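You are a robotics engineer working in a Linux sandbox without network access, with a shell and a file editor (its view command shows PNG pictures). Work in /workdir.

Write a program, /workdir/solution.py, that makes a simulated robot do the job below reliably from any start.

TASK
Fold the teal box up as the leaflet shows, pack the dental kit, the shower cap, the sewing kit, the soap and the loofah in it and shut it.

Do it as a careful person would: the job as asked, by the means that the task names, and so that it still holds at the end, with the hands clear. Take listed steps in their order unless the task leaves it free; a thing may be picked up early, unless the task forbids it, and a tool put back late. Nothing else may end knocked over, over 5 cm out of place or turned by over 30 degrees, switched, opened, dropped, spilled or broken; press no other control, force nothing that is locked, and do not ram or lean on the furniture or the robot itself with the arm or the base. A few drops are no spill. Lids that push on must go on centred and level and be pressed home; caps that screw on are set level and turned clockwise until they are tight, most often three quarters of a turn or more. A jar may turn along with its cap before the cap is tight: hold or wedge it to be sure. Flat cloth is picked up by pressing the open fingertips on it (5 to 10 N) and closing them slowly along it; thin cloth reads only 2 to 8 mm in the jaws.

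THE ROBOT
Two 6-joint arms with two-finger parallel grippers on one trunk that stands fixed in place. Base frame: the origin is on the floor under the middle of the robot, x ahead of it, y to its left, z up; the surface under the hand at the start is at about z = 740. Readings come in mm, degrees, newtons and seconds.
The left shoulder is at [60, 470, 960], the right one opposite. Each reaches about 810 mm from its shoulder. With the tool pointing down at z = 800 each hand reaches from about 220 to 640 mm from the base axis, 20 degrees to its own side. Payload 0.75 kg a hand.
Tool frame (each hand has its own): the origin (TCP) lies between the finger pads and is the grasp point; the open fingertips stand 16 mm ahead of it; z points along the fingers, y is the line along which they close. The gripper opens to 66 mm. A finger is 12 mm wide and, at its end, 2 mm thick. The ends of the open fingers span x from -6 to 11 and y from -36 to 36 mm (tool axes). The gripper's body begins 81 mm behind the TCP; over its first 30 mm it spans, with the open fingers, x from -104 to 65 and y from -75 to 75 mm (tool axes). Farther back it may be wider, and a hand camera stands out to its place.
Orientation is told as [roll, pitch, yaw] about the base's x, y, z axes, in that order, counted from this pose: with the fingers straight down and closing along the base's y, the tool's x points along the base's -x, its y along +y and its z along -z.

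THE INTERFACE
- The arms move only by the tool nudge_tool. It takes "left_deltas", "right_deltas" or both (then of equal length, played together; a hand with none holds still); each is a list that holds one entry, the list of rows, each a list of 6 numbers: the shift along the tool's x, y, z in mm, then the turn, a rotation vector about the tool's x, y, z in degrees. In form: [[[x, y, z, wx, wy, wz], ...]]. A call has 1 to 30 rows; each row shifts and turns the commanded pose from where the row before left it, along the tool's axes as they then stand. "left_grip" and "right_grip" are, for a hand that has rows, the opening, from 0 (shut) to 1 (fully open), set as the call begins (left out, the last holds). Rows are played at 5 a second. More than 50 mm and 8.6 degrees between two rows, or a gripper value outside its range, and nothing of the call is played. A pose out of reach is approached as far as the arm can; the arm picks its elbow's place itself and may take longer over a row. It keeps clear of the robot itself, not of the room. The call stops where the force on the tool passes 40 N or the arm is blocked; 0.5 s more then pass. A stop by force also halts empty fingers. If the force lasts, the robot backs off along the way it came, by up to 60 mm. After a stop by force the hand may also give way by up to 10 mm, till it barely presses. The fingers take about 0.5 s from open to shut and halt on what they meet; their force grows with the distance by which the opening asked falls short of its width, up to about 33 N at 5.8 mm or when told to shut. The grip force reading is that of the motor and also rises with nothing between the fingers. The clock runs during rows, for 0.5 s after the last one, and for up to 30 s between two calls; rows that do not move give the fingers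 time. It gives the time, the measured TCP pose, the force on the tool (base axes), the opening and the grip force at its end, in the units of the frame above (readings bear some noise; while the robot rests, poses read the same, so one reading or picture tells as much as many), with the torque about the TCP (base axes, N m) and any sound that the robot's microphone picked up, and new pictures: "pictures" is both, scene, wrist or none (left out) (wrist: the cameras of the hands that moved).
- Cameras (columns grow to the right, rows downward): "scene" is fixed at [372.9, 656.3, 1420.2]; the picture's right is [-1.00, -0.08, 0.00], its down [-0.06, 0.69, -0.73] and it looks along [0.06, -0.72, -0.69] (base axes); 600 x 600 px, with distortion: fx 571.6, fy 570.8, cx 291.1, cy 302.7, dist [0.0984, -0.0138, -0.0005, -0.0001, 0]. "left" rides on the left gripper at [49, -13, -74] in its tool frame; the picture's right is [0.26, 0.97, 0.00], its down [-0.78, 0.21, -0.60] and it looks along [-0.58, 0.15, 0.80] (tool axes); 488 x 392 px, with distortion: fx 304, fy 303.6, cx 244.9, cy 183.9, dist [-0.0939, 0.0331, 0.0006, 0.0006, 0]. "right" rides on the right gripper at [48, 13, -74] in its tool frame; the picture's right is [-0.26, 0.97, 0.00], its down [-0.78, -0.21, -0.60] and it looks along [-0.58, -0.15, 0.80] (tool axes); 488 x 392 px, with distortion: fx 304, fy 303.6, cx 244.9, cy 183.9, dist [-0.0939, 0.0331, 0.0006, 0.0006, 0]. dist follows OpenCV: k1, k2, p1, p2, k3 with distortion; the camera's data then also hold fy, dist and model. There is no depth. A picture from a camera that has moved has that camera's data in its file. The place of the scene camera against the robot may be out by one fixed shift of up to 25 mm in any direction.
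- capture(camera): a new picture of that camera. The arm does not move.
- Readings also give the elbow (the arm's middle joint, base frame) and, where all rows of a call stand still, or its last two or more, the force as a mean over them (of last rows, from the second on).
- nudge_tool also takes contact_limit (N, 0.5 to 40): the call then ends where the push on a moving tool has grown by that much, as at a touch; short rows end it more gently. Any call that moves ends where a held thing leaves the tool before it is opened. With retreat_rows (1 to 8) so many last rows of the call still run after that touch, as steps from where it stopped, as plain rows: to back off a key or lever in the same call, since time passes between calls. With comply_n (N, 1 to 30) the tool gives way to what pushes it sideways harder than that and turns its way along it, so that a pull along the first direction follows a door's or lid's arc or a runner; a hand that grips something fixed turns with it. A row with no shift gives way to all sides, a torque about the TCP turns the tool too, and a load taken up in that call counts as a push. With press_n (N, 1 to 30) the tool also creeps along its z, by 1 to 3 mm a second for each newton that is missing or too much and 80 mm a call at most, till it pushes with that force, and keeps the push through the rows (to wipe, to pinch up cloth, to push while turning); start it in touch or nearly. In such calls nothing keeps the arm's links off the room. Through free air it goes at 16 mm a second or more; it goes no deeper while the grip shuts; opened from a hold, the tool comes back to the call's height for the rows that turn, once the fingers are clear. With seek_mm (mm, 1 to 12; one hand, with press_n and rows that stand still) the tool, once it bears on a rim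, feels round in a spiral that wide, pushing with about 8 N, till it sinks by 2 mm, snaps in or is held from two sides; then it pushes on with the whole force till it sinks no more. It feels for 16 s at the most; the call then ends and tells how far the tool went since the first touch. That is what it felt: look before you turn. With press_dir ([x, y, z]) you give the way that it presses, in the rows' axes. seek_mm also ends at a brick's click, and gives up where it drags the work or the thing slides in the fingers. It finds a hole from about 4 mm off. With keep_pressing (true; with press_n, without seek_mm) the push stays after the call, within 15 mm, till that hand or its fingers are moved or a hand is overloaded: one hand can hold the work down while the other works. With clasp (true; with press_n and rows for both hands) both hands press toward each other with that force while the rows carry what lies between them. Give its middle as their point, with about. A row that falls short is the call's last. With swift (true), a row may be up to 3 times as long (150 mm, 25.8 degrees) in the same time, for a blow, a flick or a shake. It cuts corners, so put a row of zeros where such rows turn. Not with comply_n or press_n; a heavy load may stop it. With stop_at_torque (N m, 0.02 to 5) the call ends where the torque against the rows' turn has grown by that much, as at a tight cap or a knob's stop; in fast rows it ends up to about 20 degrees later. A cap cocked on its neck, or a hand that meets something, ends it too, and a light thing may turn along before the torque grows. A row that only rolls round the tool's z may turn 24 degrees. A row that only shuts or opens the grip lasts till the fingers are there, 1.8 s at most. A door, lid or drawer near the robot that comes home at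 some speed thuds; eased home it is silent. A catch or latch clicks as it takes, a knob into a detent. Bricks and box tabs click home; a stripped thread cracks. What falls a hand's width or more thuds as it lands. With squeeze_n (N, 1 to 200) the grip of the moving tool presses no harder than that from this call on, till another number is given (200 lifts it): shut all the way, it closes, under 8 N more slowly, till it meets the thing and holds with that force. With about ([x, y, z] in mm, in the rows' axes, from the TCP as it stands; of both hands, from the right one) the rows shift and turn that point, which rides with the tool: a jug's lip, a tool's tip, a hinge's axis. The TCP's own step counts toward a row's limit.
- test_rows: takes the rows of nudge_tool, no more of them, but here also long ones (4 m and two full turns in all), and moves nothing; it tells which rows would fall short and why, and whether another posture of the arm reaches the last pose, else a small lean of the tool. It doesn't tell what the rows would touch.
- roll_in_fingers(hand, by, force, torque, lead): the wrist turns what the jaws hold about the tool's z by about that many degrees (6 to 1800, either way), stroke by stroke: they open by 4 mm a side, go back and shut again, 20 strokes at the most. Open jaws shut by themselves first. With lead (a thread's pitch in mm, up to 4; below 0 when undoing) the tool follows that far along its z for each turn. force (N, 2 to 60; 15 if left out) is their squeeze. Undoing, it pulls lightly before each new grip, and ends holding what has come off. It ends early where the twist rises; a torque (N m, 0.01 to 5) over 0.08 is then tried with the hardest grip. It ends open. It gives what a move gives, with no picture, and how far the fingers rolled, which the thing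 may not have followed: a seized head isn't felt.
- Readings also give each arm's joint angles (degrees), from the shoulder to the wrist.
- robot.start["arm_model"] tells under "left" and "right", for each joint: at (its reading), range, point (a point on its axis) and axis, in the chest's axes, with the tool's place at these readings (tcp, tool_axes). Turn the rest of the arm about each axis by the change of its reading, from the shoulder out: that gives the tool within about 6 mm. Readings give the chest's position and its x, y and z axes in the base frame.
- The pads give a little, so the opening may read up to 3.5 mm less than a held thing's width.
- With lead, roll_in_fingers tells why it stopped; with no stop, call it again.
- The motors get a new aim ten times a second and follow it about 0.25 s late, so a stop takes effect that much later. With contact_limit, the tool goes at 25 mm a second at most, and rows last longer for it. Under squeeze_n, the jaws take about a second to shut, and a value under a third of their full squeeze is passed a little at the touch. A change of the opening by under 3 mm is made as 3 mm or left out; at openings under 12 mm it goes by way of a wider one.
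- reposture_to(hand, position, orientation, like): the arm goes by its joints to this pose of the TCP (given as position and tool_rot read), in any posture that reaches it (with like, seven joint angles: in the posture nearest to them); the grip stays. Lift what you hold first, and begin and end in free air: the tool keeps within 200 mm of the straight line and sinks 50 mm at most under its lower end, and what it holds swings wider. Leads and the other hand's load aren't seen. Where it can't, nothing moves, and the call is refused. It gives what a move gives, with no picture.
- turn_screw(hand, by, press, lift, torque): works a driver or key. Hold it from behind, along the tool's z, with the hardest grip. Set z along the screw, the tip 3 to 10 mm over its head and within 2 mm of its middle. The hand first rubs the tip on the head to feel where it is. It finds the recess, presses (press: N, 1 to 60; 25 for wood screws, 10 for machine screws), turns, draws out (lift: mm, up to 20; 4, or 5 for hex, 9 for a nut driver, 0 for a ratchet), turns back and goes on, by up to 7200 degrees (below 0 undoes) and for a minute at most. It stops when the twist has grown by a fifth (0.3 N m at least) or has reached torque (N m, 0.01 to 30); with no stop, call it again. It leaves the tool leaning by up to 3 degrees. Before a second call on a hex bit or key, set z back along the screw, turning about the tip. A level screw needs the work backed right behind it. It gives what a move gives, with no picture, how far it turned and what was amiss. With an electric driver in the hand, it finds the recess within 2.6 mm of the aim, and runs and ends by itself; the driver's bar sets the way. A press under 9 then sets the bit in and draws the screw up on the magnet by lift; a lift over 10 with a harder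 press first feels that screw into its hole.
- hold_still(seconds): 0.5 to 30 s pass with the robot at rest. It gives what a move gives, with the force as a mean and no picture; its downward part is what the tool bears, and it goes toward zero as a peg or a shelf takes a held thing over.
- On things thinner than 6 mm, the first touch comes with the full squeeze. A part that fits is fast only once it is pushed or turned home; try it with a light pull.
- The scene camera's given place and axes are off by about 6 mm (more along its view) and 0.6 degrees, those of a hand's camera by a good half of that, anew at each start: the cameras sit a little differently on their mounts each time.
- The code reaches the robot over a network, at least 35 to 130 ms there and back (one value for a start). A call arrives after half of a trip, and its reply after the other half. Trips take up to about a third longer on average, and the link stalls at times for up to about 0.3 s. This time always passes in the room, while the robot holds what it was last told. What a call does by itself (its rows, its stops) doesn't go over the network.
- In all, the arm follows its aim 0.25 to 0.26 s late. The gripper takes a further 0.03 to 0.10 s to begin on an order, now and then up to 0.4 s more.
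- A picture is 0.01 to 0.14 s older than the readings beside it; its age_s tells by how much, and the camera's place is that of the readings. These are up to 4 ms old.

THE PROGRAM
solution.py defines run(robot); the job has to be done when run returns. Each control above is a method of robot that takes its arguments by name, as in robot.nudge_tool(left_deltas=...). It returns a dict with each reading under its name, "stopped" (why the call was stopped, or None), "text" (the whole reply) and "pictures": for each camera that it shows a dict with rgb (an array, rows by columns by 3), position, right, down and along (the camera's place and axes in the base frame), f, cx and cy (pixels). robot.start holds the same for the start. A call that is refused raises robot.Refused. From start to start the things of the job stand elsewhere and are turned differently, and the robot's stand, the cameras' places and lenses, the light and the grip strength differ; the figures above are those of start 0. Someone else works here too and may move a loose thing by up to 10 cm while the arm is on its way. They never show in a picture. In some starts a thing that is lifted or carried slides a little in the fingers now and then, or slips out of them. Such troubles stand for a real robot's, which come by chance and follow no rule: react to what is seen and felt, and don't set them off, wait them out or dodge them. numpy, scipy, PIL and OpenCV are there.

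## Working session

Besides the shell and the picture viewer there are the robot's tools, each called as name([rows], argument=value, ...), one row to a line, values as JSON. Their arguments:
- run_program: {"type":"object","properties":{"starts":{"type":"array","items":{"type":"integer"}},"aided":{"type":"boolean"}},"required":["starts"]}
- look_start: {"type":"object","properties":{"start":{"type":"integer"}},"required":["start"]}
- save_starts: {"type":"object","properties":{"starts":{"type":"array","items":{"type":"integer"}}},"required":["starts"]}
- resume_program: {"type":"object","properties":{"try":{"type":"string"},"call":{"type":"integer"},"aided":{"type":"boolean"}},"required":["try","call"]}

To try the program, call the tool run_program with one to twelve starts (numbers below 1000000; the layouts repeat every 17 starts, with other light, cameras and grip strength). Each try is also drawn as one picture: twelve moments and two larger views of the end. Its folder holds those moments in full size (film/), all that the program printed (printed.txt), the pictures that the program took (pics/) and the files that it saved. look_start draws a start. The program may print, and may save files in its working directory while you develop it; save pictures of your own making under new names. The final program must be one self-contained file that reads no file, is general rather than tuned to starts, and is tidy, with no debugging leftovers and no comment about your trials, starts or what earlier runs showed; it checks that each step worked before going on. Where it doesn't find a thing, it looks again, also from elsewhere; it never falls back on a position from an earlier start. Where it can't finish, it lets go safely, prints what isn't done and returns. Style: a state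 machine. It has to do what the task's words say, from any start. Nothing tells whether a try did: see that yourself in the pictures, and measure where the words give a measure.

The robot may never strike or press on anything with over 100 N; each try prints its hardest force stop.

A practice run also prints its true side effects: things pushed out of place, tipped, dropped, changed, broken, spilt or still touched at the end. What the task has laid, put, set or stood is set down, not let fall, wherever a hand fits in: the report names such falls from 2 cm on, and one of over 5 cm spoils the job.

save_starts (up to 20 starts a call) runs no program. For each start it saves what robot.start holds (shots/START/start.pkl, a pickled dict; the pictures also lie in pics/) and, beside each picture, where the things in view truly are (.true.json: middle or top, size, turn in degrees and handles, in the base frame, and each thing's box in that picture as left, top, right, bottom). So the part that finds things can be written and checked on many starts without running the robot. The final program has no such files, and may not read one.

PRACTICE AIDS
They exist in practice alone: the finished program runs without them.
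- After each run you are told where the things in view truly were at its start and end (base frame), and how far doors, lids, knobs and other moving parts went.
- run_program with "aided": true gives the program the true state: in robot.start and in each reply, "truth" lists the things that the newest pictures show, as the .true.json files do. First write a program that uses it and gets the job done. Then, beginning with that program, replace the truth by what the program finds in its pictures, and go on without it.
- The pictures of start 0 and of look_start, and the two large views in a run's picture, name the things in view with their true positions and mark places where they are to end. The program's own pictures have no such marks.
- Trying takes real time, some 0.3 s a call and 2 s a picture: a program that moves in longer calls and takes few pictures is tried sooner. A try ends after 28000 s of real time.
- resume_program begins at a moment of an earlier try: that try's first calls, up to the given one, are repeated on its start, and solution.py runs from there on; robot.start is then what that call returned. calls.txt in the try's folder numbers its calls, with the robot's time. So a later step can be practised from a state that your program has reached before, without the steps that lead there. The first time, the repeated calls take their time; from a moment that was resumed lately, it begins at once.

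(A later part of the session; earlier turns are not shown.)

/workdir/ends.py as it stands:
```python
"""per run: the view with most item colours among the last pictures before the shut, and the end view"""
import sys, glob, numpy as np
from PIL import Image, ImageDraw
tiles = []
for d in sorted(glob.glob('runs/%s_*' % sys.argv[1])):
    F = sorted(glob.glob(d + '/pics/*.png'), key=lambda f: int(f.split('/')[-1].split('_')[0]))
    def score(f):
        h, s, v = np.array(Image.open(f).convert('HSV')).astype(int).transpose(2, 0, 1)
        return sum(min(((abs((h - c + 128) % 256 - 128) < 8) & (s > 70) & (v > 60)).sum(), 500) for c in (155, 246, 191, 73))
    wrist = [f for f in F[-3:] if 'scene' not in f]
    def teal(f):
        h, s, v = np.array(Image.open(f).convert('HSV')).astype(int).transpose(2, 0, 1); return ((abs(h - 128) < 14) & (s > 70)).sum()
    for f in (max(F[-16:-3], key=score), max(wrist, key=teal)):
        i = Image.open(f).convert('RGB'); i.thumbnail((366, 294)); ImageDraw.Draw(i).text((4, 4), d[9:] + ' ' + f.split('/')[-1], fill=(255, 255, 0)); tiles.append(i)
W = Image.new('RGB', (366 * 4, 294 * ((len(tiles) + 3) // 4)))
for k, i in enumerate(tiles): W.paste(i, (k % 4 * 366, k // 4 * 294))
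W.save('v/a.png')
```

run_program(starts=[218,217,216,213,212,210,209,207])

```text
start 218: the program ran to its end; ended at 1258 s after 697 calls; force stops 2, the hardest at 51 N; side effects: none; picture: runs/111_start218/film.png
truly, at the start (base frame, mm): teal box middle [302.0, 229.0, 741.0], turned 54.0 degrees; dental kit middle [576.0, 74.0, 758.0], turned -19.0 degrees; teal box inside top [300.0, 230.0, 743.0], turned 54.0 degrees; shower cap middle [504.0, 12.0, 758.0], turned -19.0 degrees; sewing kit middle [595.0, -19.0, 756.0], turned -19.0 degrees; soap middle [475.0, -71.0, 757.0], turned -19.0 degrees; loofah middle [566.0, -102.0, 759.0], turned -19.0 degrees; teal box left front ear middle [319.0, 60.0, 741.0], turned to -0.0 degrees (shut 90.0, open 0.0); teal box front wall middle [393.0, 163.0, 741.0], turned to -0.0 degrees (shut 90.0, open 0.0); teal box left side middle [227.0, 126.0, 741.0], turned to 0.0 degrees (shut 90.0, open 0.0); teal box wall top middle [416.0, 146.0, 741.0], turned to -0.0 degrees (shut 90.0, open 0.0); teal box inner wall middle [439.0, 130.0, 741.0], turned to -0.0 degrees (shut 90.0, open 0.0); sundries board middle [546.0, -13.0, 744.0], turned -19.0 degrees; teal box back wall middle [211.0, 295.0, 741.0], turned to -0.0 degrees (shut 90.0, open 0.0); teal box right side middle [376.0, 332.0, 741.0], turned to 0.0 degrees (shut 90.0, open 0.0); teal box right front ear middle [467.0, 266.0, 741.0], turned to -0.0 degrees (shut 90.0, open 0.0)
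truly, at the end (base frame, mm): welcome box leaflet middle [625.0, 441.0, 873.0], turned -29.0 degrees; teal box back wall middle [339.0, 142.0, 767.0], turned to 87.7 degrees (shut 90.0, open 0.0)
truly, parts that move: teal box left front ear turns from 90 (shut) to 0 (open) degrees: -0 at the start, -37.9 to 156.7 on the way, 89.6 at the end; teal box front wall turns from 90 (shut) to 0 (open) degrees: -0 at the start, -0 to 90.5 on the way, 89.5 at the end; teal box left side turns from 90 (shut) to 0 (open) degrees: 0 at the start, 0 to 161.5 on the way, 90.1 at the end; teal box wall top turns from 90 (shut) to 0 (open) degrees: -0 at the start, -0 to 121.2 on the way, 95 at the end; teal box inner wall turns from 90 (shut) to 0 (open) degrees: -0 at the start, -0 to 108.9 on the way, 84.2 at the end; teal box back wall turns from 90 (shut) to 0 (open) degrees: -0 at the start, -0.7 to 90.6 on the way, 87.7 at the end; teal box right side turns from 90 (shut) to 0 (open) degrees: 0 at the start, 0 to 160.8 on the way, 90 at the end; teal box right front ear turns from 90 (shut) to 0 (open) degrees: -0 at the start, -76.8 to 156.5 on the way, 89.6 at the end
The box is folded, packed and shut.

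start 217: the program ran to its end; ended at 1244 s after 783 calls; force stops 1, the hardest at 40 N; side effects: none; picture: runs/111_start217/film.png
truly, at the start (base frame, mm): teal box middle [307.0, 138.0, 741.0], turned 56.0 degrees; dental kit middle [643.0, 69.0, 758.0], turned -32.0 degrees; teal box inside top [306.0, 139.0, 743.0], turned 56.0 degrees; shower cap middle [559.0, 25.0, 758.0], turned -32.0 degrees; sewing kit middle [640.0, -26.0, 756.0], turned -32.0 degrees; soap middle [512.0, -49.0, 757.0], turned -32.0 degrees; loofah middle [594.0, -100.0, 759.0], turned -32.0 degrees; teal box right side middle [379.0, 243.0, 741.0], turned to 0.0 degrees (shut 90.0, open 0.0); teal box right front ear middle [472.0, 180.0, 741.0], turned to -0.0 degrees (shut 90.0, open 0.0); teal box right back ear middle [286.0, 306.0, 741.0], turned to 0.0 degrees (shut 90.0, open 0.0); teal box front wall middle [400.0, 75.0, 741.0], turned to -0.0 degrees (shut 90.0, open 0.0); teal box back wall middle [214.0, 201.0, 741.0], turned to -0.0 degrees (shut 90.0, open 0.0); teal box wall top middle [424.0, 59.0, 741.0], turned to -0.0 degrees (shut 90.0, open 0.0); teal box inner wall middle [448.0, 43.0, 741.0], turned to -0.0 degrees (shut 90.0, open 0.0); teal box left front ear middle [329.0, -30.0, 741.0], turned to -0.0 degrees (shut 90.0, open 0.0); teal box left side middle [236.0, 33.0, 741.0], turned to 0.0 degrees (shut 90.0, open 0.0)
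truly, at the end (base frame, mm): teal box middle [338.0, 29.0, 742.0], turned -12.0 degrees; teal box inside top [338.0, 31.0, 743.0], turned -12.0 degrees; welcome box leaflet middle [544.0, 447.0, 873.0], turned -48.0 degrees
truly, parts that move: teal box right side turns from 90 (shut) to 0 (open) degrees: 0 at the start, 0 to 161.2 on the way, 89.8 at the end; teal box right front ear turns from 90 (shut) to 0 (open) degrees: -0 at the start, -78.9 to 159.3 on the way, 89.6 at the end; teal box right back ear turns from 90 (shut) to 0 (open) degrees: 0 at the start, -78.9 to 162.5 on the way, 90.2 at the end; teal box front wall turns from 90 (shut) to 0 (open) degrees: -0 at the start, -1.7 to 90.6 on the way, 89.5 at the end; teal box back wall turns from 90 (shut) to 0 (open) degrees: -0 at the start, -2.2 to 91 on the way, 87.6 at the end; teal box wall top turns from 90 (shut) to 0 (open) degrees: -0 at the start, -0.3 to 133.4 on the way, 95.1 at the end; teal box inner wall turns from 90 (shut) to 0 (open) degrees: -0 at the start, -0 to 99.6 on the way, 84.1 at the end; teal box left front ear turns from 90 (shut) to 0 (open) degrees: -0 at the start, -76.5 to 150.9 on the way, 89.6 at the end
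The box is folded, packed and shut.

start 216: the program ran to its end; ended at 1290 s after 744 calls; force stops 2, the hardest at 42 N; side effects: none; picture: runs/111_start216/film.png
truly, at the start (base frame, mm): teal box middle [296.0, 210.0, 741.0], turned 80.0 degrees; dental kit middle [514.0, -6.0, 758.0], turned 133.0 degrees; teal box inside top [294.0, 211.0, 743.0], turned 80.0 degrees; shower cap middle [607.0, 14.0, 758.0], turned 133.0 degrees; sewing kit middle [541.0, 85.0, 756.0], turned 133.0 degrees; soap middle [671.0, 75.0, 757.0], turned 133.0 degrees; loofah middle [606.0, 145.0, 759.0], turned 133.0 degrees; teal box right front ear middle [429.0, 316.0, 741.0], turned to -0.0 degrees (shut 90.0, open 0.0); teal box wall top middle [435.0, 186.0, 741.0], turned to -0.0 degrees (shut 90.0, open 0.0); teal box inner wall middle [463.0, 181.0, 741.0], turned to -0.0 degrees (shut 90.0, open 0.0); teal box front wall middle [407.0, 191.0, 741.0], turned to -0.0 degrees (shut 90.0, open 0.0); welcome box leaflet middle [629.0, 454.0, 873.0], turned -48.0 degrees; teal box right side middle [318.0, 336.0, 741.0], turned to 0.0 degrees (shut 90.0, open 0.0); teal box left front ear middle [385.0, 66.0, 741.0], turned to -0.0 degrees (shut 90.0, open 0.0); teal box left side middle [274.0, 85.0, 741.0], turned to 0.0 degrees (shut 90.0, open 0.0); sundries board middle [581.0, 56.0, 744.0], turned 133.0 degrees
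truly, at the end (base frame, mm): teal box middle [351.0, 223.0, 742.0], turned -35.0 degrees; teal box inside top [352.0, 225.0, 743.0], turned -35.0 degrees; welcome box leaflet middle [629.0, 454.0, 873.0], turned -48.0 degrees; teal box back wall middle [402.0, 295.0, 767.0], turned to 87.7 degrees (shut 90.0, open 0.0); teal box left lid wing middle [276.0, 282.0, 770.0], turned to 95.2 degrees (shut 90.0, open 0.0); teal box left side middle [268.0, 282.0, 767.0], turned to 89.9 degrees (shut 90.0, open 0.0); teal box lid middle [355.0, 229.0, 790.0], turned to 94.1 degrees (shut 90.0, open 0.0); teal box right lid wing middle [431.0, 172.0, 770.0], turned to 96.2 degrees (shut 90.0, open 0.0); teal box right side middle [433.0, 164.0, 767.0], turned to 90.1 degrees (shut 90.0, open 0.0); teal box wall top middle [302.0, 155.0, 792.0], turned to 95.0 degrees (shut 90.0, open 0.0); teal box lid flap middle [307.0, 162.0, 766.0], turned to 85.6 degrees (shut 90.0, open 0.0); teal box inner wall middle [305.0, 158.0, 767.0], turned to 84.2 degrees (shut 90.0, open 0.0); teal box front wall middle [300.0, 152.0, 767.0], turned to 89.5 degrees (shut 90.0, open 0.0)
truly, parts that move: teal box right front ear turns from 90 (shut) to 0 (open) degrees: -0 at the start, -78.9 to 158.8 on the way, 89.6 at the end; teal box wall top turns from 90 (shut) to 0 (open) degrees: -0 at the start, -0.2 to 126.6 on the way, 95 at the end; teal box inner wall turns from 90 (shut) to 0 (open) degrees: -0 at the start, -0 to 108.3 on the way, 84.2 at the end; teal box front wall turns from 90 (shut) to 0 (open) degrees: -0 at the start, -3.2 to 90.5 on the way, 89.5 at the end; teal box right side turns from 90 (shut) to 0 (open) degrees: 0 at the start, 0 to 161.4 on the way, 90.1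 at the end; teal box left front ear turns from 90 (shut) to 0 (open) degrees: -0 at the start, -77.2 to 155.1 on the way, 89.6 at the end; teal box left side turns from 90 (shut) to 0 (open) degrees: 0 at the start, 0 to 161 on the way, 89.9 at the end; teal box back wall turns from 90 (shut) to 0 (open) degrees: -0 at the start, -1.6 to 91 on the way, 87.7 at the end
The box is folded, packed and shut.

start 213: the program ran to its end; ended at 1356 s after 776 calls; force stops 3, the hardest at 44 N; side effects: none; picture: runs/111_start213/film.png
truly, at the start (base frame, mm): teal box middle [312.0, 274.0, 741.0], turned 55.0 degrees; dental kit middle [627.0, 40.0, 758.0], turned -68.0 degrees; teal box inside top [311.0, 275.0, 743.0], turned 55.0 degrees; shower cap middle [533.0, 54.0, 758.0], turned -68.0 degrees; sewing kit middle [569.0, -35.0, 756.0], turned -68.0 degrees; soap middle [451.0, 21.0, 757.0], turned -68.0 degrees; loofah middle [487.0, -68.0, 759.0], turned -68.0 degrees; teal box front wall middle [404.0, 209.0, 741.0], turned to -0.0 degrees (shut 90.0, open 0.0); teal box right front ear middle [478.0, 312.0, 741.0], turned to -0.0 degrees (shut 90.0, open 0.0); teal box left front ear middle [330.0, 106.0, 741.0], turned to -0.0 degrees (shut 90.0, open 0.0); teal box wall top middle [427.0, 192.0, 741.0], turned to -0.0 degrees (shut 90.0, open 0.0); teal box right side middle [386.0, 378.0, 741.0], turned to 0.0 degrees (shut 90.0, open 0.0); welcome box leaflet middle [617.0, 402.0, 873.0], turned -38.0 degrees; teal box inner wall middle [451.0, 176.0, 741.0], turned to -0.0 degrees (shut 90.0, open 0.0); sundries board middle [542.0, 6.0, 744.0], turned -68.0 degrees; teal box back wall middle [221.0, 339.0, 741.0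], turned to -0.0 degrees (shut 90.0, open 0.0)
truly, at the end (base frame, mm): teal box middle [320.0, 160.0, 742.0], turned 5.0 degrees; welcome box leaflet middle [617.0, 402.0, 873.0], turned -38.0 degrees; teal box right back ear middle [386.0, 249.0, 767.0], turned to 89.5 degrees (shut 90.0, open 0.0); teal box back wall middle [313.0, 247.0, 767.0], turned to 87.6 degrees (shut 90.0, open 0.0); teal box right lid wing middle [415.0, 172.0, 773.0], turned to 95.8 degrees (shut 90.0, open 0.0); teal box lid middle [320.0, 167.0, 792.0], turned to 92.6 degrees (shut 90.0, open 0.0); teal box right side middle [421.0, 168.0, 767.0], turned to 89.8 degrees (shut 90.0, open 0.0); teal box left lid wing middle [226.0, 156.0, 773.0], turned to 97.2 degrees (shut 90.0, open 0.0)
truly, parts that move: teal box front wall turns from 90 (shut) to 0 (open) degrees: -0 at the start, -0 to 90.6 on the way, 89.5 at the end; teal box right front ear turns from 90 (shut) to 0 (open) degrees: -0 at the start, -63.1 to 160 on the way, 89.6 at the end; teal box left front ear turns from 90 (shut) to 0 (open) degrees: -0 at the start, -75.5 to 157.5 on the way, 89.6 at the end; teal box wall top turns from 90 (shut) to 0 (open) degrees: -0 at the start, -0 to 129.7 on the way, 95 at the end; teal box right side turns from 90 (shut) to 0 (open) degrees: 0 at the start, 0 to 157.5 on the way, 89.8 at the end; teal box inner wall turns from 90 (shut) to 0 (open) degrees: -0 at the start, -0 to 109 on the way, 84.2 at the end; teal box back wall turns from 90 (shut) to 0 (open) degrees: -0 at the start, -1 to 91.3 on the way, 87.6 at the end; teal box left side turns from 90 (shut) to 0 (open) degrees: 0 at the start, 0 to 160.3 on the way, 90.3 at the end
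Trouble: stopped in row 3 (right hand): the force on the tool passed its limit at 44 N (the readings are from after the stop); the commanded pose is now the measured one
The box is folded, packed and shut.

start 212: the program ran to its end; ended at 1291 s after 744 calls; force stops 1, the hardest at 40 N; side effects: none; picture: runs/111_start212/film.png
truly, at the start (base frame, mm): teal box middle [287.0, 174.0, 741.0], turned 38.0 degrees; dental kit middle [604.0, -9.0, 758.0], turned -54.0 degrees; teal box inside top [286.0, 175.0, 743.0], turned 38.0 degrees; shower cap middle [510.0, -18.0, 758.0], turned -54.0 degrees; sewing kit middle [566.0, -96.0, 756.0], turned -54.0 degrees; soap middle [438.0, -70.0, 757.0], turned -54.0 degrees; loofah middle [495.0, -148.0, 759.0], turned -54.0 degrees; teal box right side middle [387.0, 252.0, 741.0], turned to 0.0 degrees (shut 90.0, open 0.0); teal box right front ear middle [456.0, 164.0, 741.0], turned to -0.0 degrees (shut 90.0, open 0.0); teal box right back ear middle [317.0, 340.0, 741.0], turned to 0.0 degrees (shut 90.0, open 0.0); teal box front wall middle [356.0, 85.0, 741.0], turned to -0.0 degrees (shut 90.0, open 0.0); teal box wall top middle [374.0, 63.0, 741.0], turned to -0.0 degrees (shut 90.0, open 0.0); welcome box leaflet middle [591.0, 422.0, 873.0], turned -46.0 degrees; teal box inner wall middle [391.0, 40.0, 741.0], turned to -0.0 degrees (shut 90.0, open 0.0); teal box back wall middle [217.0, 262.0, 741.0], turned to -0.0 degrees (shut 90.0, open 0.0); teal box left front ear middle [256.0, 7.0, 741.0], turned to -0.0 degrees (shut 90.0, open 0.0)
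truly, at the end (base frame, mm): teal box middle [350.0, 143.0, 742.0], turned -56.0 degrees; welcome box leaflet middle [591.0, 422.0, 873.0], turned -46.0 degrees; teal box left lid wing middle [300.0, 223.0, 772.0], turned to 96.9 degrees (shut 90.0, open 0.0); teal box left side middle [293.0, 227.0, 767.0], turned to 89.8 degrees (shut 90.0, open 0.0); teal box back wall middle [423.0, 192.0, 767.0], turned to 87.6 degrees (shut 90.0, open 0.0); teal box lid middle [356.0, 147.0, 792.0], turned to 92.7 degrees (shut 90.0, open 0.0)
truly, parts that move: teal box right side turns from 90 (shut) to 0 (open) degrees: 0 at the start, 0 to 160.6 on the way, 89.8 at the end; teal box right front ear turns from 90 (shut) to 0 (open) degrees: -0 at the start, -76.1 to 157.8 on the way, 89.6 at the end; teal box right back ear turns from 90 (shut) to 0 (open) degrees: 0 at the start, -76.1 to 161.1 on the way, 89.7 at the end; teal box front wall turns from 90 (shut) to 0 (open) degrees: -0 at the start, -3.5 to 90.5 on the way, 89.5 at the end; teal box wall top turns from 90 (shut) to 0 (open) degrees: -0 at the start, -0.4 to 124.3 on the way, 94.9 at the end; teal box inner wall turns from 90 (shut) to 0 (open) degrees: -0 at the start, -0 to 102.2 on the way, 84.3 at the end; teal box back wall turns from 90 (shut) to 0 (open) degrees: -0 at the start, -0.9 to 91.2 on the way, 87.6 at the end; teal box left front ear turns from 90 (shut) to 0 (open) degrees: -0 at the start, -76.4 to 161.7 on the way, 89.6 at the end
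The box is folded, packed and shut.

start 210: the program ran to its end; ended at 1312 s after 778 calls; force stops 1, the hardest at 40 N; side effects: none; picture: runs/111_start210/film.png
truly, at the start (base frame, mm): teal box middle [290.0, 231.0, 741.0], turned 44.0 degrees; dental kit middle [444.0, -115.0, 758.0], turned 142.0 degrees; teal box inside top [288.0, 232.0, 743.0], turned 44.0 degrees; shower cap middle [532.0, -80.0, 758.0], turned 142.0 degrees; sewing kit middle [457.0, -21.0, 756.0], turned 142.0 degrees; soap middle [587.0, -11.0, 757.0], turned 142.0 degrees; loofah middle [511.0, 49.0, 759.0], turned 142.0 degrees; teal box right front ear middle [459.0, 238.0, 741.0], turned to -0.0 degrees (shut 90.0, open 0.0); teal box right side middle [381.0, 319.0, 741.0], turned to 0.0 degrees (shut 90.0, open 0.0); teal box front wall middle [368.0, 150.0, 741.0], turned to -0.0 degrees (shut 90.0, open 0.0); teal box left front ear middle [277.0, 62.0, 741.0], turned to -0.0 degrees (shut 90.0, open 0.0); sundries board middle [501.0, -42.0, 744.0], turned 142.0 degrees; teal box wall top middle [388.0, 129.0, 741.0], turned to -0.0 degrees (shut 90.0, open 0.0); teal box inner wall middle [408.0, 109.0, 741.0], turned to -0.0 degrees (shut 90.0, open 0.0); teal box right back ear middle [303.0, 399.0, 741.0], turned to 0.0 degrees (shut 90.0, open 0.0); teal box back wall middle [211.0, 311.0, 741.0], turned to -0.0 degrees (shut 90.0, open 0.0)
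truly, at the end (base frame, mm): welcome box leaflet middle [571.0, 509.0, 873.0], turned -47.0 degrees; teal box back wall middle [416.0, 228.0, 767.0], turned to 87.6 degrees (shut 90.0, open 0.0); teal box left lid wing middle [291.0, 243.0, 771.0], turned to 96.6 degrees (shut 90.0, open 0.0); teal box left side middle [283.0, 246.0, 767.0], turned to 90.1 degrees (shut 90.0, open 0.0); teal box lid middle [356.0, 175.0, 791.0], turned to 93.3 degrees (shut 90.0, open 0.0); teal box wall top middle [288.0, 114.0, 792.0], turned to 94.9 degrees (shut 90.0, open 0.0); teal box lid flap middle [295.0, 120.0, 769.0], turned to 86.4 degrees (shut 90.0, open 0.0); teal box inner wall middle [291.0, 117.0, 767.0], turned to 84.3 degrees (shut 90.0, open 0.0); teal box front wall middle [286.0, 112.0, 767.0], turned to 89.5 degrees (shut 90.0, open 0.0); teal box right side middle [418.0, 94.0, 767.0], turned to 89.8 degrees (shut 90.0, open 0.0)
truly, parts that move: teal box right front ear turns from 90 (shut) to 0 (open) degrees: -0 at the start, -75.6 to 159.4 on the way, 89.6 at the end; teal box right side turns from 90 (shut) to 0 (open) degrees: 0 at the start, 0 to 160.5 on the way, 89.8 at the end; teal box front wall turns from 90 (shut) to 0 (open) degrees: -0 at the start, -0 to 90.6 on the way, 89.5 at the end; teal box left front ear turns from 90 (shut) to 0 (open) degrees: -0 at the start, -78.7 to 158.6 on the way, 89.6 at the end; teal box wall top turns from 90 (shut) to 0 (open) degrees: -0 at the start, -0 to 130.6 on the way, 94.9 at the end; teal box inner wall turns from 90 (shut) to 0 (open) degrees: -0 at the start, -0 to 100.5 on the way, 84.3 at the end; teal box right back ear turns from 90 (shut) to 0 (open) degrees: 0 at the start, -75.6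 to 155.9 on the way, 87 at the end; teal box back wall turns from 90 (shut) to 0 (open) degrees: -0 at the start, -1 to 91.3 on the way, 87.6 at the end
The box is folded, packed and shut.

start 209: the program ran to its end; ended at 1320 s after 765 calls; force stops 3, the hardest at 42 N; side effects: none; picture: runs/111_start209/film.png
truly, at the start (base frame, mm): teal box middle [270.0, 149.0, 741.0], turned 43.0 degrees; dental kit middle [604.0, -157.0, 758.0], turned -137.0 degrees; teal box inside top [268.0, 150.0, 743.0], turned 43.0 degrees; shower cap middle [584.0, -64.0, 758.0], turned -137.0 degrees; sewing kit middle [513.0, -129.0, 756.0], turned -137.0 degrees; soap middle [524.0, 1.0, 757.0], turned -137.0 degrees; loofah middle [453.0, -64.0, 759.0], turned -137.0 degrees; teal box right side middle [363.0, 235.0, 741.0], turned to 0.0 degrees (shut 90.0, open 0.0); teal box right front ear middle [439.0, 152.0, 741.0], turned to -0.0 degrees (shut 90.0, open 0.0); teal box front wall middle [345.0, 66.0, 741.0], turned to -0.0 degrees (shut 90.0, open 0.0); teal box wall top middle [365.0, 45.0, 741.0], turned to -0.0 degrees (shut 90.0, open 0.0); teal box right back ear middle [288.0, 317.0, 741.0], turned to 0.0 degrees (shut 90.0, open 0.0); teal box inner wall middle [384.0, 24.0, 741.0], turned to -0.0 degrees (shut 90.0, open 0.0); teal box back wall middle [194.0, 232.0, 741.0], turned to -0.0 degrees (shut 90.0, open 0.0); teal box left front ear middle [252.0, -20.0, 741.0], turned to -0.0 degrees (shut 90.0, open 0.0); welcome box leaflet middle [546.0, 454.0, 873.0], turned -41.0 degrees
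truly, at the end (base frame, mm): welcome box leaflet middle [546.0, 454.0, 873.0], turned -41.0 degrees; teal box back wall middle [367.0, 150.0, 767.0], turned to 87.6 degrees (shut 90.0, open 0.0)
truly, parts that move: teal box right side turns from 90 (shut) to 0 (open) degrees: 0 at the start, 0 to 161.4 on the way, 89.8 at the end; teal box right front ear turns from 90 (shut) to 0 (open) degrees: -0 at the start, -78.9 to 156 on the way, 89.6 at the end; teal box front wall turns from 90 (shut) to 0 (open) degrees: -0 at the start, -0 to 90.5 on the way, 89.5 at the end; teal box wall top turns from 90 (shut) to 0 (open) degrees: -0 at the start, -0 to 128.2 on the way, 95 at the end; teal box right back ear turns from 90 (shut) to 0 (open) degrees: 0 at the start, -78.9 to 153.2 on the way, 86.1 at the end; teal box inner wall turns from 90 (shut) to 0 (open) degrees: -0 at the start, -0 to 109.2 on the way, 84.2 at the end; teal box back wall turns from 90 (shut) to 0 (open) degrees: -0 at the start, -2.6 to 91.4 on the way, 87.6 at the end; teal box left front ear turns from 90 (shut) to 0 (open) degrees: -0 at the start, -78.9 to 160 on the way, 89.6 at the end
The box is folded, packed and shut.

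start 207: the program ran to its end; ended at 1431 s after 878 calls; force stops 2, the hardest at 40 N; side effects: none; picture: runs/111_start207/film.png
truly, at the start (base frame, mm): teal box middle [317.0, 129.0, 741.0], turned 52.0 degrees; dental kit middle [612.0, -200.0, 758.0], turned -136.0 degrees; teal box inside top [316.0, 130.0, 743.0], turned 52.0 degrees; shower cap middle [589.0, -108.0, 758.0], turned -136.0 degrees; sewing kit middle [520.0, -175.0, 756.0], turned -136.0 degrees; soap middle [527.0, -45.0, 757.0], turned -136.0 degrees; loofah middle [459.0, -112.0, 759.0], turned -136.0 degrees; teal box front wall middle [406.0, 60.0, 741.0], turned to -0.0 degrees (shut 90.0, open 0.0); teal box wall top middle [429.0, 42.0, 741.0], turned to -0.0 degrees (shut 90.0, open 0.0); teal box back wall middle [228.0, 198.0, 741.0], turned to -0.0 degrees (shut 90.0, open 0.0); teal box left side middle [239.0, 28.0, 741.0], turned to 0.0 degrees (shut 90.0, open 0.0); teal box right side middle [395.0, 229.0, 741.0], turned to 0.0 degrees (shut 90.0, open 0.0); teal box inner wall middle [451.0, 25.0, 741.0], turned to -0.0 degrees (shut 90.0, open 0.0); teal box left front ear middle [328.0, -41.0, 741.0], turned to -0.0 degrees (shut 90.0, open 0.0); teal box right front ear middle [484.0, 160.0, 741.0], turned to -0.0 degrees (shut 90.0, open 0.0); teal box left back ear middle [151.0, 97.0, 741.0], turned to 0.0 degrees (shut 90.0, open 0.0)
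truly, at the end (base frame, mm): teal box middle [338.0, 37.0, 742.0], turned -40.0 degrees; teal box inside top [339.0, 38.0, 743.0], turned -40.0 degrees; welcome box leaflet middle [608.0, 360.0, 873.0], turned -41.0 degrees; sundries board middle [548.0, -134.0, 744.0], turned -136.0 degrees
truly, parts that move: teal box front wall turns from 90 (shut) to 0 (open) degrees: -0 at the start, -3.3 to 90.5 on the way, 89.5 at the end; teal box wall top turns from 90 (shut) to 0 (open) degrees: -0 at the start, -0.2 to 132.7 on the way, 95 at the end; teal box back wall turns from 90 (shut) to 0 (open) degrees: -0 at the start, -0.9 to 91.4 on the way, 87.6 at the end; teal box left side turns from 90 (shut) to 0 (open) degrees: 0 at the start, 0 to 161 on the way, 90.1 at the end; teal box right side turns from 90 (shut) to 0 (open) degrees: 0 at the start, 0 to 161.3 on the way, 89.8 at the end; teal box inner wall turns from 90 (shut) to 0 (open) degrees: -0 at the start, -0 to 109.7 on the way, 84.2 at the end; teal box left front ear turns from 90 (shut) to 0 (open) degrees: -0 at the start, -78.4 to 157.3 on the way, 89.6 at the end; teal box right front ear turns from 90 (shut) to 0 (open) degrees: -0 at the start, -78.6 to 159.3 on the way, 89.6 at the end
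Trouble: out of reach
Trouble: out of reach
The left hand is held up: out of reach
Trouble: out of reach
The left hand is held up: out of reach
Trouble: out of reach
Trouble: out of reach
The left hand is held up: out of reach
Trouble: out of reach
Trouble: out of reach
Trouble: out of reach
The left hand is held up: out of reach
left_wing: the finger has missed the edge
Trouble: out of reach
The left hand is held up: out of reach
Trouble: out of reach
Trouble: out of reach
The left hand is held up: out of reach
Trouble: out of reach
Trouble: out of reach
Trouble: out of reach
Trouble: out of reach
Trouble: out of reach
left_wing: the finger has missed the edge
The box is folded, packed and shut.
```

```bash
cd /workdir; cmp solution.py cand111.py && echo same; python3 ends.py 111
```

```text
same
```

View /workdir/v/a.png

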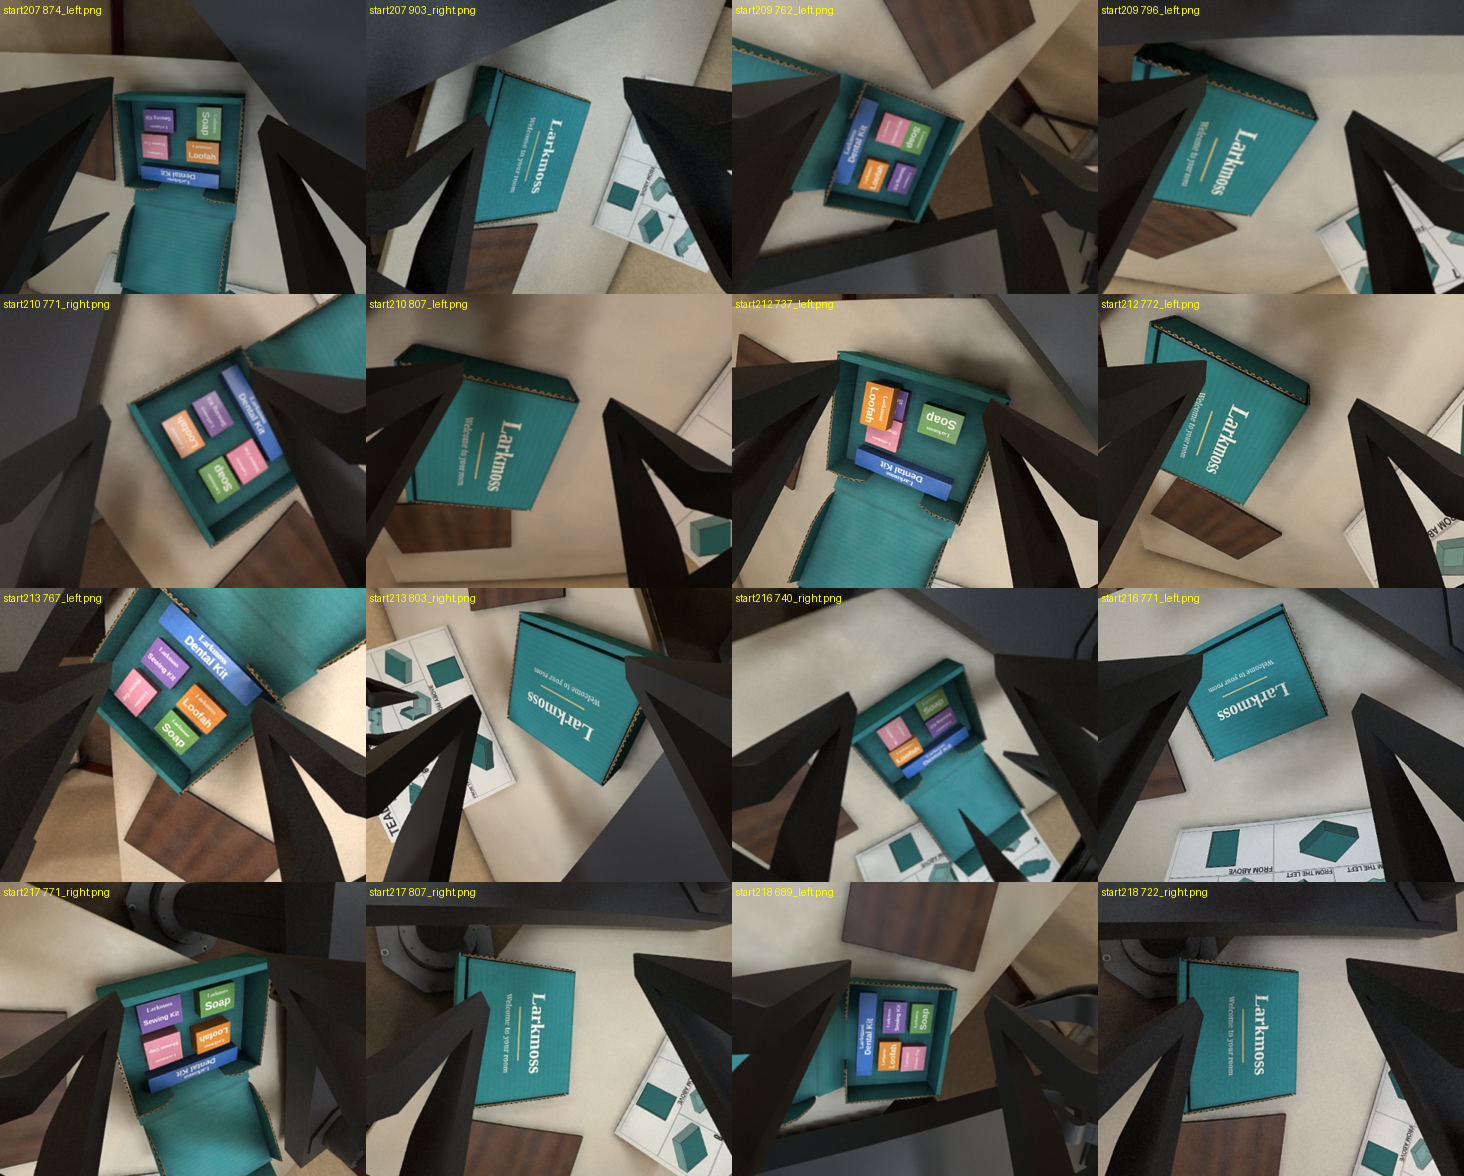

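```bash
cd /workdir && cmp solution.py cand111.py && wc -l solution.py && ls runs | tail -12 && cat runs/111_start207/printed.txt | head -80
```

```text
2513 solution.py
110_start199
110_start200
110_start201
110_start203
111_start207
111_start209
111_start210
111_start212
111_start213
111_start216
111_start217
111_start218
Trouble: out of reach
Trouble: out of reach
The left hand is held up: out of reach
Trouble: out of reach
The left hand is held up: out of reach
Trouble: out of reach
Trouble: out of reach
The left hand is held up: out of reach
Trouble: out of reach
Trouble: out of reach
Trouble: out of reach
The left hand is held up: out of reach
left_wing: the finger has missed the edge
Trouble: out of reach
The left hand is held up: out of reach
Trouble: out of reach
Trouble: out of reach
The left hand is held up: out of reach
Trouble: out of reach
Trouble: out of reach
Trouble: out of reach
Trouble: out of reach
Trouble: out of reach
left_wing: the finger has missed the edge
The box is folded, packed and shut.
```

```bash
cd /workdir && cat src/p4_motion.py
```

```text
# ------------------------------------------------------------------ moving

MID = (0, 0, TIP)
NO_LOAD = (0, 0, 0, *MID)
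LEEWAYS = (22, 13, 6)


class Arm:
    """Turns wanted true tool poses and pushes into commands for soft joints with friction."""
    FRICTION = np.array([.17, .71, .48, .2, .23, .19])
    SAG = np.array([0, -.16, -.07, -.3, -.5, 0])
    STIFFNESS = np.radians([90, 255, 250, 45, 70, 20]) * 1000

    def __init__(self, name, reading):
        self.name = name
        self.offsets = np.zeros(6)
        self.opening = OPEN
        self.read(reading)
        self.restart()
        self.command = self.setpoint(self.aim, self.load)

    def read(self, reading):
        turn = Rotation.from_euler('xyz', reading[self.name + '_tool_rot'], degrees=True).as_matrix()
        self.reported = rigid(reading[self.name + '_position'], turn) @ DOWN
        self.q = ik(self.name, self.reported)
        self.width = reading[self.name + '_gripper_width']
        self.force = np.linalg.norm(reading[self.name + '_wrist_force'])

    def restart(self):
        """After a stop the robot goes on from where it is, and makes up for most of its sag."""
        self.command, self.sure = fk(self.name, self.q + .62 * self.give(self.q, np.array(NO_LOAD))), False
        self.aim = self.pose()
        self.bias = np.zeros(3)
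        self.way = np.zeros(6)
        self.load = np.array(NO_LOAD, float)
        self.last = self.q.copy()

    def fall_short(self, before, asked, mm):
        """A call ends with the first row that a hand cannot reach, so many mm short of it."""
        back = untwist(inv(asked) @ before)
        self.command, self.sure = asked @ twist(back * mm / max(norm(back[:3]), mm, 1)), False
        self.aim = self.pose()

    def pose(self):
        return fk(self.name, self.q + self.offsets)

    def error(self):
        return self.pose()[:3, 3] - self.aim[:3, 3]

    def trim(self):
        """Makes up for the error that the tool has in free air."""
        self.bias = self.bias - np.clip(self.error(), -6, 6)

    def give(self, q, load):
        """How far the joints yield to the arm's weight and to a load (force, point in the tool frame) that it pushes with."""
        waist, elbow, fore, wrist, tool = links(self.name, q)
        points = np.array([F[:3, 3] for F in (waist, waist, elbow, fore, fore, fore)])
        axes = np.array([F[:3, k] for F, k in ((waist, 2), (waist, 1), (waist, 1), (fore, 2), (fore, 1), (tool, 2))])
        masses = ((points[0] + points[2]) / 2, .8, 2), ((points[2] + points[3]) / 2, .7, 3), (points[3] + tool[:3, :3] @ [-6, 0, 80], .8, 6)
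        weight = sum(kg * np.cross(at - points, [0, 0, -9.81e-3]) * (np.arange(6) < n)[:, None] for at, kg, n in masses)
        return np.cross(axes, apply(tool, load[3:]) - points) @ load[:3] / self.STIFFNESS + self.SAG * (weight * axes).sum(1)

    def setpoint(self, M, load):
        """The command that brings the tool to M while it pushes with a load."""
        q = ik(self.name, shift(*self.bias) @ M)
        give = self.give(q, load)
        q -= self.offsets
        moved = abs(q - self.last) > .06
        self.way = np.where(moved, np.sign(q - self.last), self.way)
        self.last = np.where(moved, q, self.last)
        return fk(self.name, q + give + self.FRICTION * self.way)

    def commands(self, path, load):
        """Commands along a path, over which the load changes evenly to the given one."""
        begin = self.load
        self.load = begin if load is None else np.array(load, float)
        out = [self.command]
        for i, M in enumerate(path):
            out += line(out[-1], self.setpoint(M, begin + (self.load - begin) * (i + 1) / len(path)), 49, 8.5)
        self.aim = path[-1]
        return out[1:]


def route(hand, A, B, room, wanted):
    """Rows from A to B that keep room(poses) at the wanted mm, or at what the ends have; None if there are none."""
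    rng, n = np.random.default_rng(0), np.arange(600)[:, None]
    wild, inclined = rng.uniform(.3, 1.3, n.shape) * (n >= 5), n >= 200
    lifts = rng.normal(size=(2, len(n), 3)) * [70, 70, 0] * inclined + np.resize([0, 40, 90, 150, 220], n.shape) * [0, 0, 1]
    up, down = (ik(hand, shift(*lift.T[..., None] * np.linspace(0, 1, 7)) @ M) for lift, M in zip(lifts, (A, B)))
    t = np.linspace(0, 1, 25)[:, None]
    swerves = rng.normal(size=(len(n), 1, 6)) * [16, 12, 12, 20, 15, 30] * wild[:, None] * np.sin(np.pi * t)
    tries = np.concatenate([up[:, :-1], (1 - t) * up[:, -1:] + t * down[:, -1:] + swerves, down[:, -2::-1]], 1)
    poses = fk(hand, tries)
    turn = np.degrees(np.arccos(np.clip((np.einsum('...ij,...ij', poses[:, 1:, :3, :3], poses[:, :-1, :3, :3]) - 1) / 2, -1, 1)))
    rows = np.cumsum(np.c_[np.zeros(len(tries)), np.maximum(norm(np.diff(poses[..., :3, 3], axis=1)) / 42, turn / 7.6) + 1e-6], 1)
    first, last = room(np.array([A, B]))
    need = np.minimum(wanted, np.minimum(first + 3 * rows, last + 3 * (rows[:, -1:] - rows)) - 2)
    for batch in np.split(np.lexsort([rows[:, -1], inclined[:, 0]]), [2, 12, *range(50, len(n), 50)]):
        for k in batch[(room(poses[batch]) >= need[batch]).all(1)][:1]:
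            at = np.linspace(0, rows[k, -1], int(rows[k, -1]) + 2)[1:]
            return list(fk(hand, np.column_stack([np.interp(at, rows[k], q) for q in tries[k].T])))


class Hands:
    """Both arms, with the cameras."""

    def __init__(self, robot):
        self.robot = robot
        self.arm = {h: Arm(h, robot.start) for h in HANDS}
        self.cargo = {h: np.zeros((0, 4)) for h in HANDS}
        self.clicks = 0
        self.take(robot.start)
        self.mount = {v.camera: v.mount for v in self.views if v.camera in HANDS}

    def take(self, reply):
        self.clicks += reply['text'].count('click')
        if 'left_position' in reply:
            self.readings = reply
            for arm in self.arm.values():
                arm.read(reply)
        self.views = [View(c, p, self.arm.get(c)) for c, p in (reply.get('pictures') or {}).items()]
        return reply

    def capture(self, *cameras):
        views = []
        for camera in cameras:
            self.take(self.robot.capture(camera=camera))
            views += self.views
        return views

    def laden(self, hand):
        return len(self.cargo[hand]) > 0 and self.arm[hand].width > 10

    def settle(self, hand):
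        """Rows are relative, and stops change the robot's command; in free air a move by the joints sets it anew."""
        arm = self.arm[hand]
        if arm.sure and norm(arm.error()) < 5:
            return
        turn = Rotation.from_matrix((arm.command @ DOWN)[:3, :3]).as_euler('xyz', degrees=True)
        with contextlib.suppress(self.robot.Refused):
            self.take(self.robot.reposture_to(hand=hand, position=arm.command[:3, 3].tolist(), orientation=turn.tolist(),
                                              like=self.readings[hand + '_joint angles']))
            arm.sure = True

    def move(self, paths, loads={}, grips={}, **options):
        """Plays a path for each given hand; raises Blocked where the robot stops."""
        commands = {h: self.arm[h].commands(path, loads.get(h)) for h, path in paths.items()}
        n = max(map(len, commands.values()))
        for i in range(0, n, 30):
            args = {k: v for k, v in options.items() if v is not None}
            played = {h: [self.arm[h].command] + (c + c[-1:] * (n - len(c)))[i:i + 30] for h, c in commands.items()}
            for h, c in played.items():
                arm = self.arm[h]
                args[h + '_deltas'] = [[untwist(inv(A) @ B).tolist() for A, B in zip(c, c[1:])]]
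                arm.command = c[-1]
                if grips.get(h) is not None:
                    args[h + '_grip'] = grips[h] / OPEN
                    arm.opening = grips[h]
            reply = self.take(self.robot.nudge_tool(**args))
            if reply['stopped']:
                for arm in self.arm.values():
                    arm.restart()
                raise Blocked(reply['stopped'])
            short = re.search(r'(\w+) hand out of reach.*?row (\d+)(?:.*?short by ([\d.]+))?', reply['text'])
            if short:
                for h, c in played.items():
                    self.arm[h].fall_short(*c[:int(short[2]) + 1][-2:], float(short[3] or 0) * (h == short[1]))
                raise Blocked('out of reach')
        return reply

    def go(self, hand, *goals, mm=25., deg=6., least=1, load=None, grip=None, **options):
        """Takes one hand through some poses in straight lines."""
        path = [self.arm[hand].aim]
        for goal in goals:
            path += line(path[-1], goal, mm, deg, least)
        return self.move({hand: path[1:]}, {hand: load}, {hand: grip}, **options)

    def lead(self, goals, loads, mm=10., least=1):
        """Takes hands in step through as many poses each."""
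        poses = {h: np.array([self.arm[h].aim, *goals[h]]) for h in goals}
        counts = np.maximum(np.max([norm(np.diff(P[:, :3, 3], axis=0)) for P in poses.values()], 0) // mm + 1, least).astype(int)
        self.move({h: [M for A, B, n in zip(P, P[1:], counts) for M in line(A, B, mm, 90, n)] for h, P in poses.items()}, loads)

    def stay(self, hand, rows, **options):
        return self.go(hand, self.arm[hand].aim, least=rows, **options)

    def room(self, hand, poses, blocks, other=None, opening=OPEN):
        """How far (mm) a hand at these poses keeps from its limits, the blocks and the other arm."""
        balls = arm_balls(hand, poses, np.r_[hand_balls(opening), self.cargo[hand]])
        room = np.minimum(reach(hand, poses, self.arm[hand].offsets) + 8, gap(balls, blocks + [TABLE_TOP]))
        if other is not None:
            room = np.minimum(room, apart(arm_balls(hand, poses), arm_balls(OTHER[hand], other)) - 6)
        return room

    def rest(self, hand, blocks):
        """A pose on the hand's own side, out of the other's way."""
        x, y, z, spin = grid((270, 330, 400), (260, 340, 420, 500), (930, 1000), range(0, 360, 30)).T
        poses = shift(x, y * np.sign(SHOULDER[hand][1]), z) @ rot('z', spin) @ DOWN
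        return poses[np.argmax(np.minimum(self.room(hand, poses, blocks), 40) + y / 30 - self.effort(hand, poses) / 4)]

    def travel(self, goals, blocks, grips={}):
        """Takes one hand or both through free air to their goals, by way of their rests if need be."""
        if self.cross(goals, blocks, grips):
            return
        for h in goals:
            self.cross({h: self.rest(h, blocks)}, blocks, {})
        if not any(self.cross(goals, blocks, grips, wanted) for wanted in LEEWAYS):
            raise Failed('no free way for the ' + ' and '.join(goals) + ' hand')

    def cross(self, goals, blocks, grips, wanted=LEEWAYS[0]):
        """Moves the hands together if they can, else in turn; tells whether there was a way."""
        now = {h: self.arm[h].aim for h in HANDS}
        opening = {h: max(self.arm[h].opening, grips.get(h, 0)) for h in HANDS}

        def way(h, other):
            if other is None or apart(arm_balls(h, goals[h]), arm_balls(OTHER[h], other)) > 8:
                return route(h, now[h], goals[h], lambda poses: self.room(h, poses, blocks, other, opening[h]), wanted)

        def plans():
            if len(goals) == 2:
                paths = {h: way(h, None) for h in HANDS}
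                if all(paths.values()):
                    n = max(map(len, paths.values()))
                    balls = [arm_balls(h, np.array(p + p[-1:] * (n - len(p)))) for h, p in paths.items()]
                    room = apart(*balls)
                    if room.min() >= min(35, room[0] - 1, room[-1] - 1):
                        yield [paths]
                for h, g in OTHER.items():
                    yield [{h: way(h, now[g])}, {g: way(g, goals[h])}]
            else:
                yield [{h: way(h, now[OTHER[h]]) for h in goals}]

        for plan in plans():
            if all(all(paths.values()) for paths in plan):
                for h in goals:
                    self.arm[h].bias = np.zeros(3)
                for paths in plan:
                    self.move({h: p + p[-1:] for h, p in paths.items()}, dict.fromkeys(paths, NO_LOAD), grips)
                    for h in paths:
                        self.settle(h)
                return True
        return False

    def outlooks(self, hand, target, distances):
        """Tool poses from which the hand's camera looks down at a point."""
        heading, lean, spin, distance = grid(range(0, 360, 45), (8, 25, 42), range(0, 360, 30), distances).T
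        M = rot('z', heading) @ rot('y', lean) @ rot('z', spin) @ DOWN
        camera = M @ self.mount[hand]
        M[:, :3, 3] = target - camera[:, :3, 3] - distance[:, None] * camera[:, :3, 2]
        return M[camera[:, 2, 2] < -.55]

    def effort(self, hand, poses):
        """About how many rows it takes to get to these poses."""
        arm = self.arm[hand]
        return (abs(ik(hand, poses) - ik(hand, arm.aim)) / [5, 5, 6, 9, 8, 8]).max(-1)
```

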